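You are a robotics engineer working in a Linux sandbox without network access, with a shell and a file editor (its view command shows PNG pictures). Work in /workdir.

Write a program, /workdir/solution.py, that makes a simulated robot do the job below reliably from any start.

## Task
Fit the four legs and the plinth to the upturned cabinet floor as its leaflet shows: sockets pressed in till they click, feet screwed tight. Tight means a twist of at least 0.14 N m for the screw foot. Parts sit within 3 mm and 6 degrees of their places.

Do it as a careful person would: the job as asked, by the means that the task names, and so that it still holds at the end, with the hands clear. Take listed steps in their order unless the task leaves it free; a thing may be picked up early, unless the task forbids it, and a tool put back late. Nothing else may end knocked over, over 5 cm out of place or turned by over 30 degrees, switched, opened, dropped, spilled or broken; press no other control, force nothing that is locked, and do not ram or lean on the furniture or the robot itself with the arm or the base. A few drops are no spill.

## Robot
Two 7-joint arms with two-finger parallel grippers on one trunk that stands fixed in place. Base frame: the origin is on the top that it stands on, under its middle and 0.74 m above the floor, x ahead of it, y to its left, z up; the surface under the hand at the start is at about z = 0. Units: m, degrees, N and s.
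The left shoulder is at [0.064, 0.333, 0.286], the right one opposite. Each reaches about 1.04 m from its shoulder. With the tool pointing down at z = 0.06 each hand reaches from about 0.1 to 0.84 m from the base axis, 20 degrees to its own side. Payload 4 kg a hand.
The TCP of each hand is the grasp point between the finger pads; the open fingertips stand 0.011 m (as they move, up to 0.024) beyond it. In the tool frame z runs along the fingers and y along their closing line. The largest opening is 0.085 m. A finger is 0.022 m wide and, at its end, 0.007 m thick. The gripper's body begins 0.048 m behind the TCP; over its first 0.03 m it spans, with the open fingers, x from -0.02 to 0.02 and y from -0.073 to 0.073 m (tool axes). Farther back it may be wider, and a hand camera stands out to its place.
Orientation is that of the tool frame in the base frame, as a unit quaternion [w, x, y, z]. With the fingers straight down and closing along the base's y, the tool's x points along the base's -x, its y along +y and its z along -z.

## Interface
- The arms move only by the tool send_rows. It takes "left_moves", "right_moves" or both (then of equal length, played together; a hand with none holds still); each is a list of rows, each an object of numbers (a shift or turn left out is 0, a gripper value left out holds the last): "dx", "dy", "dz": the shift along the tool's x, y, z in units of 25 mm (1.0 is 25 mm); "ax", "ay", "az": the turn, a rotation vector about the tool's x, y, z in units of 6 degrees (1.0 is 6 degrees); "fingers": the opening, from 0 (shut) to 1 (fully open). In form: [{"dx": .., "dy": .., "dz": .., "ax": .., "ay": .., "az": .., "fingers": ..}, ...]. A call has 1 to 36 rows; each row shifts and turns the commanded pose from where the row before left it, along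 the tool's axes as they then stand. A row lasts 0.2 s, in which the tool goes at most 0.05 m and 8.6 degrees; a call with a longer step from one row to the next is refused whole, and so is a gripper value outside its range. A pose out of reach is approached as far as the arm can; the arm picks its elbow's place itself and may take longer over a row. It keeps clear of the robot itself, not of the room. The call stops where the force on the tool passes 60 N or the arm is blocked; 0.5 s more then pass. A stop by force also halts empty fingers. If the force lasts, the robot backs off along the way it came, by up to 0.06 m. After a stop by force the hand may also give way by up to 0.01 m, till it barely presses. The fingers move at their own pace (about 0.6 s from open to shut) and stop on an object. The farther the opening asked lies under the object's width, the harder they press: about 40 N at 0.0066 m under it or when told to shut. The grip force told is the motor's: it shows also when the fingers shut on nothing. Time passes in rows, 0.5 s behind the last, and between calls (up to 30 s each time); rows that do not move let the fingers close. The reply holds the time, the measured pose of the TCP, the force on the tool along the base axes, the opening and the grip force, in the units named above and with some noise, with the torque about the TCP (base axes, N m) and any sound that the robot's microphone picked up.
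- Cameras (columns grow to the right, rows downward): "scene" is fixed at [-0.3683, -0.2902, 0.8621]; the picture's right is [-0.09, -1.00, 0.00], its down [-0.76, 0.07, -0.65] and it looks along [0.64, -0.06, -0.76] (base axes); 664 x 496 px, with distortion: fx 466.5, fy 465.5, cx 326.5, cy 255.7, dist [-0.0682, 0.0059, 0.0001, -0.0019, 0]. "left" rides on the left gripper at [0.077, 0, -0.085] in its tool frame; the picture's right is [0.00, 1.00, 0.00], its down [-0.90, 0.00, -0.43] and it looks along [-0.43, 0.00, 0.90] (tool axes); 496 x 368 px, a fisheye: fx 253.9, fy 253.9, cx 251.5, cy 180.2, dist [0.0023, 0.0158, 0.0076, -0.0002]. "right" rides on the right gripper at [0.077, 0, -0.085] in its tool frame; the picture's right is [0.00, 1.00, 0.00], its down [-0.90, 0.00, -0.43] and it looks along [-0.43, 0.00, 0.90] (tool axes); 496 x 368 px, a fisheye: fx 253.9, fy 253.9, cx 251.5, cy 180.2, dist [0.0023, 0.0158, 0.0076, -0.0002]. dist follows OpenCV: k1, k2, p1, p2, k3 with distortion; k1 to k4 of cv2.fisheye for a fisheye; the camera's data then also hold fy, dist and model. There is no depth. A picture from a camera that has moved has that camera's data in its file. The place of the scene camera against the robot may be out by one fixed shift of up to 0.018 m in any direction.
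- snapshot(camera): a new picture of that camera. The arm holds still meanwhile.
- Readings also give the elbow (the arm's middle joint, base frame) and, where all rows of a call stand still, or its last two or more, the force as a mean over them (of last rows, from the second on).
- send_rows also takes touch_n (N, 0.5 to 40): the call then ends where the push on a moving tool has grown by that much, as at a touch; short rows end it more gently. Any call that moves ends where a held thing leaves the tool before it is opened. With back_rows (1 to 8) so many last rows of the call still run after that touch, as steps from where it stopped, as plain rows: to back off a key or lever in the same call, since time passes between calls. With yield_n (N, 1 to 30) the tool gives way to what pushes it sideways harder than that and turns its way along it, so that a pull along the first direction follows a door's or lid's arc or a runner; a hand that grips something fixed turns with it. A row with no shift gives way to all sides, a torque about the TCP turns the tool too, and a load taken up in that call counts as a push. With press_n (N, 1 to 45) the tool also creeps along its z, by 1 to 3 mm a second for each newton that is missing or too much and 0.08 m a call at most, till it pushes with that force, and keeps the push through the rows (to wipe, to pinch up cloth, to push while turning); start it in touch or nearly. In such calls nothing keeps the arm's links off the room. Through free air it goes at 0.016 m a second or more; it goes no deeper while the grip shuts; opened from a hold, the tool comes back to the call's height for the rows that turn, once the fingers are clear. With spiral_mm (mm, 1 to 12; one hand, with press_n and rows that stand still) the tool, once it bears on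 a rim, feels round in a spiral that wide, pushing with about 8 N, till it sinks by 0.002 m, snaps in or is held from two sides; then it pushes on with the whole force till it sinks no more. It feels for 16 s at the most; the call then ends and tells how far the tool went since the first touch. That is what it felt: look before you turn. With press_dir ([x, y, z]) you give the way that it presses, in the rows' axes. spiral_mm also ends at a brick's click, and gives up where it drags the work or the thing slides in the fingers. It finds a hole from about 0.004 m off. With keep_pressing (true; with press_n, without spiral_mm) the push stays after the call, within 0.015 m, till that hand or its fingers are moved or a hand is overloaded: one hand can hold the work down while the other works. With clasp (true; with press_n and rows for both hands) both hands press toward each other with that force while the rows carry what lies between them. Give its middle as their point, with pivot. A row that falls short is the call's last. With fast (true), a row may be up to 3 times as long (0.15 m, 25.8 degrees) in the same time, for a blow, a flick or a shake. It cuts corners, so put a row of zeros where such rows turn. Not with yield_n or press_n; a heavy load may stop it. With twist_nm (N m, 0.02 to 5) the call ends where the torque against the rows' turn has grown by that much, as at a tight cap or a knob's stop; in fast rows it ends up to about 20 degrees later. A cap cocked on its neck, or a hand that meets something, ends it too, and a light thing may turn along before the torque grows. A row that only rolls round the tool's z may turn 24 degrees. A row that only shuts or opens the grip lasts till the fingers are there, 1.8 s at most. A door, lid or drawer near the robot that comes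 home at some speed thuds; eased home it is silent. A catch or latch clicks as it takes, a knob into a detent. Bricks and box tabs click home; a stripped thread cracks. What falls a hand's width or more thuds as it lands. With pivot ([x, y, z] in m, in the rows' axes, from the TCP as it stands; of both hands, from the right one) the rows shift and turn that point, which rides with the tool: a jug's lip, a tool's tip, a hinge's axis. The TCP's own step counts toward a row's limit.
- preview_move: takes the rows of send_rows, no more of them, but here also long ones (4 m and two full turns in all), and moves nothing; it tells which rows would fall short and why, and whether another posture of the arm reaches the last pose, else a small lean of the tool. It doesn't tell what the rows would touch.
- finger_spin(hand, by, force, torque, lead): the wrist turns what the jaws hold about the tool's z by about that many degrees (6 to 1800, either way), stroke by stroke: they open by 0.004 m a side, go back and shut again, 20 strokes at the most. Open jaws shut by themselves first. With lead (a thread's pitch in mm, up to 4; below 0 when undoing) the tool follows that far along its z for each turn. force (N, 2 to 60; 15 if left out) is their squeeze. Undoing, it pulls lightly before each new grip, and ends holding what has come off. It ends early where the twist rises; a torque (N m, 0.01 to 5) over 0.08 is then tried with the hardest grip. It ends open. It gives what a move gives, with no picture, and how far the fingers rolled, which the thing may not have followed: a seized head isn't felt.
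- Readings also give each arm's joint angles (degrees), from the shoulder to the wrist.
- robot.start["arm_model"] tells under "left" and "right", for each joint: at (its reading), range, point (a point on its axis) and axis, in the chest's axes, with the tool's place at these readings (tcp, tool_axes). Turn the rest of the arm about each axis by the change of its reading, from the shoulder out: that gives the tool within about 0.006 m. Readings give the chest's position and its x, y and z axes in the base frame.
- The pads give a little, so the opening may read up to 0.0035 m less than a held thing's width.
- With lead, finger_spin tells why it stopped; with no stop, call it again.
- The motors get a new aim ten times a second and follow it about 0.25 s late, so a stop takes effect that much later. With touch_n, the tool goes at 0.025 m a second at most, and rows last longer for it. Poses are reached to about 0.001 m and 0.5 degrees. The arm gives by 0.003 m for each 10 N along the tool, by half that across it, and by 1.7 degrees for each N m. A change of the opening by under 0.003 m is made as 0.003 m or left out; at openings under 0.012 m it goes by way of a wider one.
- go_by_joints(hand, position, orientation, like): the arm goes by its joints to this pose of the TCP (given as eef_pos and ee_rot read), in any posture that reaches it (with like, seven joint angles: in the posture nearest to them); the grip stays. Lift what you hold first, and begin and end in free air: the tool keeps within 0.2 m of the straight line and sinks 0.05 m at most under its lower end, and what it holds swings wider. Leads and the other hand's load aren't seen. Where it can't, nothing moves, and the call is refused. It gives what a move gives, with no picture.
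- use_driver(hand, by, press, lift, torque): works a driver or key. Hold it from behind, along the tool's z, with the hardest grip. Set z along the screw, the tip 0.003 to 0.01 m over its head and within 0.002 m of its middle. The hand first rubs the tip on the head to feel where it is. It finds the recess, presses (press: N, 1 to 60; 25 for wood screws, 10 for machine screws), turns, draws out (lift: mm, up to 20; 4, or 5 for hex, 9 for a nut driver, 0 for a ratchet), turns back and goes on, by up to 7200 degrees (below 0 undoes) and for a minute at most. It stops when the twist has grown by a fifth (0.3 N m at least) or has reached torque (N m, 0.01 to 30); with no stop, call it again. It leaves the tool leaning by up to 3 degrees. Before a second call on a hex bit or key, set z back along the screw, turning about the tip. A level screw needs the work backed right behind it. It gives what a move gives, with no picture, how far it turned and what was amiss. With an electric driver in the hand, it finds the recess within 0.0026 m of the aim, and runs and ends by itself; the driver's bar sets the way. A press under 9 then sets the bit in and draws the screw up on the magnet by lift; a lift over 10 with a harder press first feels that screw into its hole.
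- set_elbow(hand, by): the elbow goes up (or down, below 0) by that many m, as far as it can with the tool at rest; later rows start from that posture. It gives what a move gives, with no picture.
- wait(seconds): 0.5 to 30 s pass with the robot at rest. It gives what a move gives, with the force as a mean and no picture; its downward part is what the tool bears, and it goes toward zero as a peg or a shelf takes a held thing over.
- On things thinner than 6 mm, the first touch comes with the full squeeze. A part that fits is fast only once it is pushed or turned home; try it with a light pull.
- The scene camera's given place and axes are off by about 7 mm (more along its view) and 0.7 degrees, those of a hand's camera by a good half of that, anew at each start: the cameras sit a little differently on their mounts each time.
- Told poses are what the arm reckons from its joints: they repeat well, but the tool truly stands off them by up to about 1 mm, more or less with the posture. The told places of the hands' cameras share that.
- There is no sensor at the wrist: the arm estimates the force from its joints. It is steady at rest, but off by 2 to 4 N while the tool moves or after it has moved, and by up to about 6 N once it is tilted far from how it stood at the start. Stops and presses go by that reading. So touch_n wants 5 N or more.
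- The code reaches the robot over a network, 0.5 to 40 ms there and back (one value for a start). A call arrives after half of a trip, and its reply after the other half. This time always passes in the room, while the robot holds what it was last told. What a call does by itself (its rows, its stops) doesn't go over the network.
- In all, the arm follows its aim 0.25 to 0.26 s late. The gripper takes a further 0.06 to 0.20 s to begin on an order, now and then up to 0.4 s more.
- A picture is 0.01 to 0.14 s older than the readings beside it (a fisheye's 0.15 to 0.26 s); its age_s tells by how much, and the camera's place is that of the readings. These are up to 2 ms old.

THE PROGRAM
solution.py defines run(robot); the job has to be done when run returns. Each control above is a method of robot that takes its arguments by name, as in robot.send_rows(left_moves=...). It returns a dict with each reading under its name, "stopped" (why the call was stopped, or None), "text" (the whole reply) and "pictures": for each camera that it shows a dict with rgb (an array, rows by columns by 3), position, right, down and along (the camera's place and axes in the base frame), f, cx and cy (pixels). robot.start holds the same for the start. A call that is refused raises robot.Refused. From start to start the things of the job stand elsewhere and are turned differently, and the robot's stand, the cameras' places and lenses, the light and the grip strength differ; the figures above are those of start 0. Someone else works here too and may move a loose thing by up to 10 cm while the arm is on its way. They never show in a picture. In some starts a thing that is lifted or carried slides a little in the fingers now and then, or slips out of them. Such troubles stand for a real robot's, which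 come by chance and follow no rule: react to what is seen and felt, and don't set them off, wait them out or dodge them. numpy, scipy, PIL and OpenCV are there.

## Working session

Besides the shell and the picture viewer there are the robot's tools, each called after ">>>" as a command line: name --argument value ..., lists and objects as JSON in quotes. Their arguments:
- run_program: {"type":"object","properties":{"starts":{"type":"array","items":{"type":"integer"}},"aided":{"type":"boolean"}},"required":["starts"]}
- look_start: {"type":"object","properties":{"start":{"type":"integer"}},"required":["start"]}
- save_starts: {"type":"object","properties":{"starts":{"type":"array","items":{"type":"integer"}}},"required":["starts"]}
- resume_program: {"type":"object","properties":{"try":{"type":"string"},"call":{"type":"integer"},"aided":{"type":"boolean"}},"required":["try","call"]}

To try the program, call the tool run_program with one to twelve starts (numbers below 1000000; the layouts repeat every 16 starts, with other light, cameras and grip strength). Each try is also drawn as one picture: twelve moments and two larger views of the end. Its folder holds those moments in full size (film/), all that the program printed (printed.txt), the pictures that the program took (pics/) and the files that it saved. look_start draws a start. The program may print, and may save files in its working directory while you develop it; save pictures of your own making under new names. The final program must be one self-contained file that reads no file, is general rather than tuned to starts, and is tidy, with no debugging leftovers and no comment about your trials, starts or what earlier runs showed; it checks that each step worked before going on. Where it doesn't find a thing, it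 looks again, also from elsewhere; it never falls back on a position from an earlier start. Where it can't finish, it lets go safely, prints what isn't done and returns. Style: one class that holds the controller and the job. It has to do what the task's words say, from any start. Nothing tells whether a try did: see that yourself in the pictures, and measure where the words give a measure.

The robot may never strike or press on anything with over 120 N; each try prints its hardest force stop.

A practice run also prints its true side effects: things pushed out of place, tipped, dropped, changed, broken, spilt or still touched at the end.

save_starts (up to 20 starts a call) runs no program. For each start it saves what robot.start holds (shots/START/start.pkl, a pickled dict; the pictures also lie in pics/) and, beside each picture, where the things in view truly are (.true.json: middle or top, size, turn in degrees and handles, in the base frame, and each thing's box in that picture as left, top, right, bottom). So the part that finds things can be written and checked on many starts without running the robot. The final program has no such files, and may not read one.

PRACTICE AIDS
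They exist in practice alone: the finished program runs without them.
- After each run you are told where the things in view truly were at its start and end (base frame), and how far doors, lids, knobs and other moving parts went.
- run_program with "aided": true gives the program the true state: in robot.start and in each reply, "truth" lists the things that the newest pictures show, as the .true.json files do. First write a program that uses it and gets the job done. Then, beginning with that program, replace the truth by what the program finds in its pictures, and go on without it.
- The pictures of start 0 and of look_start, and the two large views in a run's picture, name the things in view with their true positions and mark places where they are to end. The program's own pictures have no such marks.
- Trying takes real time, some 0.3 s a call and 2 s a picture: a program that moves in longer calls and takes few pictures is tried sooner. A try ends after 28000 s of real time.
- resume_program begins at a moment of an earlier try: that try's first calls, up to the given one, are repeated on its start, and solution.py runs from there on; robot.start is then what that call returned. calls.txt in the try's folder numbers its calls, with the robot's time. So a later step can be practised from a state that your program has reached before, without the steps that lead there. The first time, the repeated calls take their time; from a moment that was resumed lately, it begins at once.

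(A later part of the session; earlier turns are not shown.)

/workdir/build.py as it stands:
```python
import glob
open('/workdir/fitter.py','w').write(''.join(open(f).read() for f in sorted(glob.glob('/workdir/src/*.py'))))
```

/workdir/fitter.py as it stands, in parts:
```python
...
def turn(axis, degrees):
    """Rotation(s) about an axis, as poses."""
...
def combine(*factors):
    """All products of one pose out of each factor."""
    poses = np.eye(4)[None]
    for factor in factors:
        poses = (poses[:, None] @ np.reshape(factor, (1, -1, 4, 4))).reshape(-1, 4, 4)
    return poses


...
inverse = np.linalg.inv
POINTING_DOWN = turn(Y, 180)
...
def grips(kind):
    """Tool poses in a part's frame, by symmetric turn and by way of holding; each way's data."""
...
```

```bash
cd /workdir; cat src/50_job.py src/90_tail.py; cat dev.py; cat sol_dev.py; cat sm.py tr.sh
```

```text
    # ---- fitting parts

    def seat(self, kind, leg):
        """The pose of a part that has just been put in."""
        x, y = (0.0, LEGS[0, 1] - RINGS[0, 1]) if kind == "plinth" else LEGS[leg]
        return self.panel @ shift([x, y, SEAT[kind]])

    def fitted(self, kind, leg):
        return next((thing for thing in self.things if (thing.kind, thing.leg) == (kind, leg)), None)

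    def offset_of(self, carrier, leg, views, hiders, play=1e-4):
        """How far a leg's holes, or the top of its socket or tube, stand off their place."""
        if carrier is None:
            offsets = []
            for view in views:
                numbers, pixels = match_holes(view, self.panel, 0.004)
                offsets += list((at_height(view, pixels, self.panel[2, 3] + PANEL_TOP)
                                 - carry(self.panel, HOLES[numbers]))[numbers // 2 == leg])
            return sum(offsets, np.zeros(3)) / max(len(offsets), 1)
        thing = self.fitted(carrier, leg)
        lean = 0.1 if carrier == "socket" else 1.0
        pose, quality = fit_shape(carrier, thing.pose, views, self.parts([thing]) + hiders,
                                  (0.002, 0.002, play, lean, lean, 0.1), (8, 5, 3, 2))
        return (top_of(carrier, pose) - top_of(carrier, thing.pose)) * (quality > GOOD_FIT - 0.2)

    def watch(self, carrier, legs):
        """Measure the held part against its carriers with the other hand's camera.

        The grip is then set as if they stood exactly at their places.
        """
        thing, kind = self.held, self.held.kind
        ends = RINGS if kind == "plinth" else np.zeros((1, 3))
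        with self.holding_still():
            hiders, views = [self.other_arm()], []
            for spot, leg in zip(carry(thing.pose, ends), legs):
                views += self.look_round(spot - 0.01 * Z, 4 // len(legs), 0.2,
                                         without=[thing, self.fitted(carrier, leg)])
        bodies = hiders + self.parts()
        pose, _ = fit_held(kind, self.tool(), thing.grip.pose, views, bodies)
        pose, quality = fit_turned(kind, pose, views, bodies, slack=(0.004,) * 3 + (2,) * 3)
        if quality < GOOD_FIT - 0.2:
            raise Setback(f"the {kind} in the hand can't be made out")
        seen = carry(pose, ends)
        wanted = seen - [self.offset_of(carrier, leg, views, hiders + [(pose, SOLIDS[kind])], 0.002)
                         for leg in legs]
        twist = turn(np.cross(unit(seen[0] - seen[-1]), unit(wanted[0] - wanted[-1])), np.degrees(1))
        thing.grip.pose = (inverse(self.tool()) @ shift(wanted.mean(0)) @ twist
                           @ shift(-seen.mean(0)) @ pose)

    def approach(self, leg):
        """Carry the held part to high over its place; return the path that leads on from there."""
        kind, grip = self.held.kind, self.held.grip
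        for _ in range(3):
            tools = self.seat(kind, leg) @ alike(kind) @ inverse(grip.pose)
            costs = self.rate(tools, grip.width, grip.opening)
            path = self.go_to_one(self.place_options(kind, tools, self.seat(kind, leg), costs,
                                                     grip.width))
            if kind == "plinth":
                self.watch("tube", (0, 1))
            else:
                self.measure_grip(self.picture())
            goal = self.goal_near(leg, path[3])
            if turn_between(goal, path[3]) < 6 and norm((goal - path[3])[:3, 3]) < 0.005:
                return path
        raise Setback(f"the {kind} keeps shifting in the fingers")

    def goal_near(self, leg, tool):
        """Of the tool poses that put the held part into its place, the nearest to a given one."""
        kind = self.held.kind
        return min(self.seat(kind, leg) @ alike(kind) @ inverse(self.held.grip.pose),
                   key=lambda pose: turn_between(pose, tool))

    def press(self, force, seconds=1.0, **options):
        """Push straight down with the hand and ease off again; tell whether something clicked."""
        down = (-self.tool()[2, :3]).tolist()
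        replies = [self.send([{"dz": 0.0}] * round(seconds / 0.2), press_n=force, press_dir=down,
                             **options),
                   self.send([{"dz": 0.0}] * 6, press_n=LIGHT_PUSH, press_dir=down)]
        return any("snap" in reply.get("heard", "") for reply in replies)

    def plug_in(self, leg):
        """Put the held socket, tube or foot into what takes it; tell whether it is home."""
        thing, kind = self.held, self.held.kind
        path = self.approach(leg)
        self.creep(path[1])
        view, offset = self.picture(), np.zeros(3)
        quality = self.measure_grip(view)
        square_hidden = kind == "tube" and thing.grip.pose[0, 2] < -0.2
        if quality < GOOD_FIT - 0.05 or square_hidden or thing.tries:
            self.watch(CARRIER[kind], (leg,))
        else:
            offset = self.offset_of(CARRIER[kind], leg, [view], [(self.carried(), SOLIDS[kind])])
        goal = shift(offset * [1, 1, 0]) @ self.goal_near(leg, path[3])
        self.creep(shift(max(goal[2, 3] - path[3][2, 3], 0) * Z) @ path[1])
        for gap in (0.015, 0.008, 0.003):
            self.creep(shift((ENTRY[kind] + gap) * Z) @ goal)
        self.advance(shift(-0.001 * Z) @ goal)
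        if kind == "socket":
            return (self.press(PUSH[kind], 2.0) or self.press(PUSH[kind], spiral_mm=4)
                    or self.press(PUSH[kind], 2.0))
        if self.tool()[2, 3] - goal[2, 3] > ENTRY[kind] / 2:
            self.press(PUSH[kind], spiral_mm=4)
        if self.tool()[2, 3] - goal[2, 3] > ENTRY[kind] - 0.005:
            raise Setback(f"the {kind} did not go in")
        return kind == "tube" and self.tool()[2, 3] - goal[2, 3] < 0.004

    def slip_on(self):
        """Put the held plinth's rings over the front tubes and slide it down.

        They come down tipped and behind their places, are drawn forward against the tubes, which
        give a little and so centre in them, and are then levelled.
        """
        grip, seat = self.held.grip, self.seat("plinth", 0)

        def tool_for(tip, back, depth):
            return (seat @ shift([0, back / 1000, ENTRY["plinth"] - depth / 1000])
                    @ tipped(tip * RING_TIP) @ inverse(grip.pose))

        self.approach(0)
        for stage in ((1, 7, -15), (1, 7, -4), (1, 7, 4.5), (1, 2, 4.5), (1, -1.7, 4.5),
                      (0.5, -1.7, 4.5), (0, -1.7, 4.5), (0, -0.5, 9)):
            self.creep(tool_for(*stage))
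        self.watch("socket", (0, 1))
        depths = carry(seat, RINGS)[:, 2] + ENTRY["plinth"] - carry(self.carried(), RINGS)[:, 2]
        if depths.min() < 0.004:
            raise Setback("a ring has stayed on top of its tube")
        for depth in (1000 * depths.mean() + 4, 30, 1000 * ENTRY["plinth"] + 1):
            self.advance(tool_for(0, 0, depth))
        return True

    def stack(self, leg):
        """The parts that stand on each other at a leg's place, from the lowest up."""
        things = (self.fitted(kind, leg) for kind in ("socket", "tube", "foot"))
        return [thing for thing in things if thing]

    def unseat(self, thing):
        """Count a fitted part, and what stands on it, as loose again, and plan to look there."""
        self.unclear.append(middle_of(thing.kind, thing.pose))
        for other in self.stack(thing.leg) if thing.kind != "plinth" else [thing]:
            if SEAT[other.kind] >= SEAT[thing.kind]:
                other.leg, other.home = None, False

    def screw_down(self):
        """Spin the foot between the fingers till it has the twist asked for."""
        for _ in range(4):
            stopped = self.command("finger_spin", hand=self.hand, by=1800, force=20, torque=TWIST,
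                                   lead=THREAD_PITCH * 1000)["stopped"]
            if stopped and "rose" in stopped:
                return
        raise Setback("the foot does not come tight")

    def fasten(self, thing):
        """Press or screw home a part that stands at its place; a socket by what stands in it."""
        kind = thing.kind
        handle = self.stack(thing.leg)[-1] if kind == "socket" else thing
        try:
            if not self.take_hold(partial(self.pick_options, [handle],
                                          lean=0 if kind == "foot" else 30)):
                raise Setback(f"there is no way to get at the {kind}")
        except Setback:
            self.unseat(thing)
            raise
        self.held = None
        if kind == "foot":
            self.screw_down()
        else:
            self.press(PUSH[kind], 3.0)
        self.set_fingers(handle.grip.opening)
        self.let_go()
        thing.pose = self.seat(kind, thing.leg) @ shift(-THREAD_LENGTH * (kind == "foot") * Z)

    def sits(self, thing, views):
        """Whether the pictures show a part at its place."""
        pose, quality = fit_shape(thing.kind, thing.pose, views,
                                  self.fixtures() + self.parts([thing]), (0.003,) * 3 + (3,) * 3)
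        off = middle_of(thing.kind, pose) - middle_of(thing.kind, thing.pose)
        return (quality > GOOD_FIT - 0.1 and norm(off[:2]) < 0.004 and abs(off[2]) < 0.002
                and angle(pose[:3, 2], Z) < 4)

    def inspect(self, thing, views):
        """Check that a part sits where it was put, in doubt with more pictures."""
        if not self.sits(thing, views):
            self.open_hand()
            spots = (carry(thing.pose, RINGS) if thing.kind == "plinth"
                     else [middle_of(thing.kind, thing.pose)])
            if not self.sits(thing, [view for spot in spots
                                     for view in self.look_round(spot, 3, 0.22, without=[thing])]):
                self.unseat(thing)
                raise Setback(f"the {thing.kind} does not sit as it should")

    # ---- the job

    def clear_up(self):
        """Look where things have changed; parts that stand at their places stay there."""
        while self.unclear:
            self.use("right")
            self.search_near(self.unclear.pop())
        for kind, leg in STEPS:
            for thing in self.loose(kind):
                off = middle_of(kind, thing.pose) - middle_of(kind, self.seat(kind, leg))
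                if (norm(off[:2]) < 0.005 and off[2] < 0.85 * ENTRY[kind]
                        and angle(thing.pose[:3, 2], Z) < 10 and not self.fitted(kind, leg)
                        and (kind == "socket" or self.fitted(CARRIER[kind], leg))):
                    thing.leg = leg

    def in_the_place(self, kind, leg):
        """The loose parts that lie where a part, or the fingers that bring it, have to go."""
        place = [(self.seat(kind, leg), SOLIDS[kind])]
        return [thing for thing in self.loose() if thing.moves < 4 and distance_to(
            place, carry(thing.pose, filling(thing.kind, 0.012))).min() < 0.025]

    def move_aside(self, things):
        """Put the first of the parts that can be gripped down at a better place."""
        plans = [*(partial(self.pick_options, [thing]) for thing in things),
                 *(partial(self.rough_options, thing) for thing in things)]
        if not any(map(self.take_hold, plans)):
            return False
        self.lift()
        self.put_down()
        return True

    def fetch(self, kind, leg):
        """Lift a part so that it can be fitted, or else move it or another to a better place."""
        if not self.loose(kind):
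            self.use("right")
            self.survey(wide=True)
            if not self.loose(kind):
                raise Setback(f"no {kind} is to be found")
            return
        wanted = self.loose(kind)
        if self.move_aside(self.in_the_place(kind, leg)):
            return
        if self.take_hold(partial(self.pick_options, wanted, self.seat(kind, leg))):
            return self.lift()
        movable = sorted((thing for thing in wanted if thing.moves < 4), key=lambda thing: thing.moves)
        blockers = [other for other in self.loose("socket", "tube", "foot")
                    if other.kind != kind and other.moves < 2 and distance_to(
                        [(thing.pose, SOLIDS[kind]) for thing in wanted],
                        middle_of(other.kind, other.pose)) < 0.09]
        if not self.move_aside(movable + blockers):
            self.unclear += [middle_of(kind, thing.pose) for thing in wanted]
            raise Setback(f"there is no way to take hold of a {kind}")

    def recover(self):
        """Get back to free air after a setback, and take note of a part that has been lost."""
        for _ in range(3):
            if self.held and not self.holds():
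                self.unclear.append(middle_of(self.held.kind, self.carried()))
                self.forget(self.held)
                self.held = None
            with suppress(Setback):
                return self.rise()

    def fit(self, kind, leg):
        """Do what comes next for one step of the leaflet."""
        if self.held and (self.held.kind != kind or self.held.grip.rough or self.fitted(kind, leg)):
            self.put_down()
        if not self.held:
            self.clear_up()
        thing = self.fitted(kind, leg) or self.held
        if thing is None:
            return self.fetch(kind, leg)
        if thing is not self.held:
            home = True
            self.fasten(thing)
        else:
            home = self.slip_on() if kind == "plinth" else self.plug_in(leg)
            thing.leg, thing.failures = leg, []
            self.let_go()
            thing.pose = self.seat(kind, leg)
        self.inspect(thing, [self.picture()])
        thing.home = home

    def undone(self):
        return [step for step in STEPS if not getattr(self.fitted(*step), "home", False)]

    def review(self):
        """Look over the finished work: a foot's height vouches for the whole leg under it."""
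        self.open_hand()
        views = [view for front, back in ((0, 2), (1, 3)) for view in self.look_round(
            (top_of("foot", self.fitted("foot", front).pose)
             + top_of("foot", self.fitted("foot", back).pose)) / 2 - 0.04 * Z)]
        for thing in self.things:
            if thing.kind in ("plinth", "foot"):
                self.inspect(thing, views)

    def work(self):
        """Go through the steps in their order, trying again after setbacks."""
        setbacks = Counter()
        while True:
            step = next(iter(self.undone()), None)
            try:
                if step is None:
                    return self.review()
                if self.held and self.held.tries > 2:
                    self.put_down()
                self.fit(*step)
            except Setback as setback:
                self.recover()
                setbacks[step] += 1
                if setbacks[step] == MOST_SETBACKS:
                    raise
                if self.held:
                    self.held.tries += 3 if isinstance(setback, NoWay) else 1
                print(f"Trying again, as {setback}")

    def prepare(self):
        self.locate_kit()
        self.hand = "right"
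        self.use("left")
        self.calibrate_camera()
        self.use("right")
        self.survey(self.calibrate_camera())

    def withdraw(self):
        """Let go of whatever is held, safely, and take the hand away from the work."""
        with suppress(Setback):
            if self.held:
                self.put_down()
        with suppress(Setback):
            if self.held:
                self.advance(shift(-lowest_point(self.held.kind, self.carried()) * Z) @ self.tool())
                self.let_go()
        with suppress(Setback):
            self.park()

    def run(self):
        try:
            self.prepare()
            self.work()
        except Setback as setback:
            print(f"Giving up, as {setback}")
        finally:
            self.withdraw()
        for kind, count in Counter(kind for kind, _ in self.undone()).items():
            print(f"Not done: {count} x {kind}")

def run(robot):
    LegFitter(robot).run()
"""Dev harness: logs calls and views. Not part of the final program."""
import pickle, time, sys, os, traceback
import numpy as np
import fitter
from fitter import *

class Proxy:
    def __init__(s, robot):
        s.r=robot; s.start=robot.start; s.Refused=robot.Refused; s.n=0; s.truth=robot.start.get('truth')
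        s.log=open('log.pkl','wb'); pickle.dump(('start',{},robot.start),s.log); s.log.flush()
        s.clock=0
    def __getattr__(s,name):
        f=getattr(s.r,name)
        def call(**k):
            s.n+=1
            try: r=f(**k)
            except s.Refused as e:
                pickle.dump((name,k,str(e)),s.log); s.log.flush(); raise
            if 'truth' in r: s.truth=r['truth']
            s.clock=r.get('clock',s.clock)
            pickle.dump((name,k,r),s.log); s.log.flush()
            return r
        return call

class Replay:
    class Refused(Exception): pass
        s.calls=load(path); s.start=s.calls[0][2]; s.n=0; s.truth=s.start.get('truth'); s.clock=0
    def __getattr__(s,name):
        def call(**k):
            s.n+=1
            if s.n>=len(s.calls): raise SystemExit('log ends')
            nm,kk,r=s.calls[s.n]
            if nm!=name: raise SystemExit(f'replay differs at {s.n}: {name} vs {nm}')
            if isinstance(r,str): raise s.Refused(r)
            if 'truth' in r: s.truth=r['truth']
            s.clock=r.get('clock',s.clock)
            return r
        return call

def load(path):
    out=[]
    with open(path if path.endswith('.pkl') else path+'/log.pkl','rb') as f:
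        while True:
            try: out.append(pickle.load(f))
            except (EOFError,pickle.UnpicklingError): return out

def survey_run(robot):
    t0=time.time()
    p=Proxy(robot); f=LegFitter(p)
    def say(*a): print(f'[{p.clock:.0f}s wall {time.time()-t0:.0f} cpu {time.process_time():.0f} #{p.n}]',*a,flush=True)
    f.clutter=[(np.eye(4),(block(3000,3000,0,110),))]
    f.locate_kit()
    f.hand='left'; f.park(); f.hand='right'
    f.calibrate_camera(); say('calibrated',f.panel[:3,3].round(4),f.mounts['right'][:3,3].round(4))
    views=[]
    for u,v in ((0.18,-0.15),(0.42,-0.1),(-0.15,-0.2),(-0.36,0.05),(-0.4,-0.17)):
        own=[]
        for _ in range(3):
            try: own.append(f.look_at(carry(f.kit,np.array([[u,v,0.03]]))[0],0.3,unlike=own))
            except Setback as e: say(e)
        views+=own
    pickle.dump(dict(kit=f.kit,panel=f.panel,mounts=f.mounts),open('state.pkl','wb'))

def plinth_run(robot):
    p=Proxy(robot); f=LegFitter(p)
    f.clutter=[(np.eye(4),(block(3000,3000,0,95),))]
    f.locate_kit()
    f.hand='left'; f.park(); f.hand='right'
    f.calibrate_camera()
    for u in (-.135,.135):
        own=[]
        for _ in range(7):
            try: own.append(f.look_at(carry(f.kit,np.array([[u,.165,0.06]]))[0],0.17,unlike=own))
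            except Setback as e: print(e)
    pickle.dump(dict(kit=f.kit,panel=f.panel,mounts=f.mounts),open('state.pkl','wb'))

KN={'leg socket':'socket','leg tube':'tube','screw foot':'foot','plinth board':'plinth'}
def brief(x):
    if isinstance(x,np.ndarray):
        if x.shape==(4,4): return f'<{(x[:3,3]*1000).round(1).tolist()} tilt{min(angle(x[:3,2],Z),angle(x[:3,2],-Z)):.1f} yaw{np.degrees(np.arctan2(x[1,0],x[0,0])):.1f}>'
        return str(x.round(4).tolist()) if x.size<8 else f'arr{x.shape}'
    if isinstance(x,SimpleNamespace):
        if hasattr(x,'kind'): return x.kind+brief(x.pose)
        if hasattr(x,'width'): return f'grip(lean {np.degrees(np.arctan2(inverse(x.pose)[2,0],-inverse(x.pose)[2,2])):.0f} h{inverse(x.pose)[2,3]*1000:.0f} o{x.opening*1000:.0f})'
        return 'view'
    if isinstance(x,(list,tuple)): return '['+','.join(map(brief,x[:4]))+('..' if len(x)>4 else '')+']'
    if isinstance(x,float): return f'{x:.4g}'
    if isinstance(x,dict): return notes(x)
    return str(x)[:60]
def notes(r):
    if 'text' not in r: return 'dict'
    skip=('clock','left_','right_','chest','left joints','right joints')
    return ' | '.join(l for l in r['text'].split('\n') if not l.startswith(skip))[:200]
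QUIET={'holding_still','approach','goal_near','in_the_place','move_aside','work','undone','stack','resting_places','screw_down','inspect','shortened','tool','joints','opening','command','send','rows_to','make_view','fixtures','parts','obstacles','clearance','effort','awkwardness','reachable','hop_is_clear','raised','route','follow','loose','missing','rate','pick_paths','place_paths','pick_options','holds','carried','seat','fitted','move','creep','picture','open_hand','look_at','go_to_one','rise','add','use','place_options','forget','look_round','arm','free_spots','run','take_hold','set_fingers','let_go','fetch','pick','insert','line_up','prepare','locate_kit','park','other_arm','other_hand','rough_options','lift','plug_in','slip_on','clear_up'}
def traced(p,log=None):
    log=log or open('trace.txt','w'); depth=[0]; t0=time.time()
    class T(LegFitter): pass
    fl=open('fits.pkl','wb')
    def keep(kind,P,q=0): pickle.dump((p.n,kind,P,q),fl); fl.flush()
    def say(*a): print(f'{p.clock:5.0f} #{p.n:<4d}'+' '*depth[0],*a,file=log,flush=True)
    def wrap(name,fn):
        def w(s,*a,**k):
            big=name in('fit','fetch','pick','put_down','survey','search_near','recover','grasp','fasten','review','withdraw')
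            if big: say(name,*map(brief,a if name not in('pick','survey') else ()),s.hand if name=='grasp' else '')
            if name in('fit','review'): pickle.dump({k:v for k,v in vars(s).items() if k not in('robot','prepare')},open(f'state_{p.n}.pkl','wb'))
            before=s.held.grip.pose.copy() if name in('measure_grip','watch') else None
            depth[0]+=1
            if name!='offset_of': FITS.clear()
            try: r=fn(s,*a,**k)
            except Setback as e:
                depth[0]-=1
                if not hasattr(e,'told'): e.told=1; say('!!',name,e,'q',np.round(FITS[-4:],2))
                raise
            depth[0]-=1
            if not big:
                x=''
                if name in('confirm','sits'): x='q'+str(np.round(FITS,2))
                if name in('measure_grip','watch'):
                    g=s.held.grip.pose; k=s.held.kind; d=g@inverse(before); c=middle_of(k,g)-middle_of(k,before)
                    keep(k,s.carried()); say(name,f'q{r:.2f}' if name!='watch' else np.round(FITS[-3:],2),f'moved {(c*1000).round(1)} rot {Rotation.from_matrix(d[:3,:3]).as_rotvec(degrees=True).round(1)}'+versus(k,s.carried())); return r
                if name=='sits': keep(*LAST); x+=versus(*LAST)+' off'+str(((middle_of(*LAST)-middle_of(a[0].kind,a[0].pose))*1000).round(1)); a=()
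                if name=='offset_of': say(name,(r*1000).round(1),np.round(FITS[-1:],2)); keep(*LAST) if a[0] else 0; return r
                if name=='confirm': keep(a[0].kind,a[0].pose)
                if name=='confirm': x+=versus(a[0].kind,a[0].pose); a=()
                if name in('advance','press','set_fingers'): x=f"F{s.readings[s.hand+'_wrist_force']} M{s.readings[s.hand+'_ft_torque']} w{s.opening()*1000:.1f} z{s.tool()[2,3]*1000:.1f} {(s.readings['stopped'] or '').split(': ')[-1][:16]}"; a=[v for v in a if not isinstance(v,np.ndarray)]
                if name in('take_stock',): a=(); x=f'missing {s.missing()}'
                say(name,*map(brief,a),'->',brief(r) if r is not None else '',x)
            return r
        return w
    def versus(kind,P):
        c=middle_of(kind,P); ts=[t for t in p.truth or [] if KN.get(t['name'])==kind]
        if not ts: return ''
        t=min(ts,key=lambda t:norm(c-t['centre'])); per={'socket':180,'tube':90,'foot':1,'plinth':360}[kind]
        return f" err{((c-t['centre'])*1000).round(1)} tilt {angle(P[:3,2],Z):.1f}/{t['tilt']} yaw {(np.degrees(np.arctan2(P[1,0],P[0,0]))-t['yaw']+per/2)%per-per/2:.1f}"
    for name,fn in list(vars(LegFitter).items()):
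        if callable(fn) and not isinstance(fn,staticmethod) and not name.startswith('_') and name not in QUIET: setattr(T,name,wrap(name,fn))
    oc=LegFitter.command
    def command(s,name,**k):
        r=oc(s,name,**k)
        if name in('finger_spin',) or 'spiral_mm' in k or (name!='snapshot' and (('touch_n' not in k and r.get('stopped')) or ('heard' in r['text'] and 'snap' not in r['text']))): say(name,notes(r),f'z{s.tool()[2,3]*1000:.1f}')
        return r
    T.command=command; T.say=staticmethod(say)
    return T
FITS=[]; LAST=[]
_fs=fitter.fit_shape
def _fit(*a,**k):
    r=_fs(*a,**k); FITS.append(r[1]); LAST[:]=a[0],r[0]; return r
fitter.fit_shape=_fit

def job_run(robot,steps=None,state=None,then=None):
    t0=time.time()
    p=Proxy(robot); T=traced(p)
    if steps is not None: fitter.STEPS[:]=steps
    if state:
        f=T.__new__(T); vars(f).update(pickle.load(open(state,'rb'))); f.robot=p; f.readings.update(robot.start); f.prepare=lambda:None
    else: f=T(p)
    try:
        if then: then(f)
        else: f.run()
    finally: T.say(f'END wall {time.time()-t0:.0f} cpu {time.process_time():.0f}')
import os,sys
os.environ['OMP_NUM_THREADS']='1'
sys.path.insert(0,'/workdir')
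import dev,fitter
def run(robot): dev.job_run(robot)
"""sm.py RUNPREFIX: one summary per run."""
import sys,glob,re
for d in sorted(glob.glob(f'runs/{sys.argv[1]}_start*'),key=lambda s:int(s.split('start')[-1])):
    t=open(d+'/trace.txt').read().split('\n')
    print('==',d[5:],[l for l in t if 'END' in l],'puts',sum('put_down' in l and '!!' not in l for l in t),'searches',sum('search_near' in l for l in t),'left grasps',sum('grasp' in l and l.endswith('left') for l in t))
    for l in t:
        if '!!' in l or 'heard' in l and 'snap' not in l: print('   ',re.sub(' +',' ',l)[:150])
#!/bin/bash
# tr.sh RUN [pattern]: compact trace
cut -c1-${W:-190} runs/$1/trace.txt | grep -E "${2:-.}"
```

```bash
cd /workdir; sed -i 's/thing.grip.pose\[0, 2\] < -0.2/thing.grip.pose[0, 2] > 0.2/' src/50_job.py; python3 build.py; grep -n square_hidden fitter.py; cmp solution.py sol_dev.py; python3 -c "
import fitter,numpy as np
from fitter import *
w=grips('tube')
for lean in (-40,-20,0,10,20,50):
    p=combine(POINTING_DOWN,turn(Y,[lean]))[0]
    print(lean, inverse(p)[0,2].round(2))
"
```

```text
1779:        square_hidden = kind == "tube" and thing.grip.pose[0, 2] > 0.2
1780:        if quality < GOOD_FIT - 0.05 or square_hidden or thing.tries:
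-40 -0.64
-20 -0.34
0 -0.0
10 0.17
20 0.34
50 0.77
```

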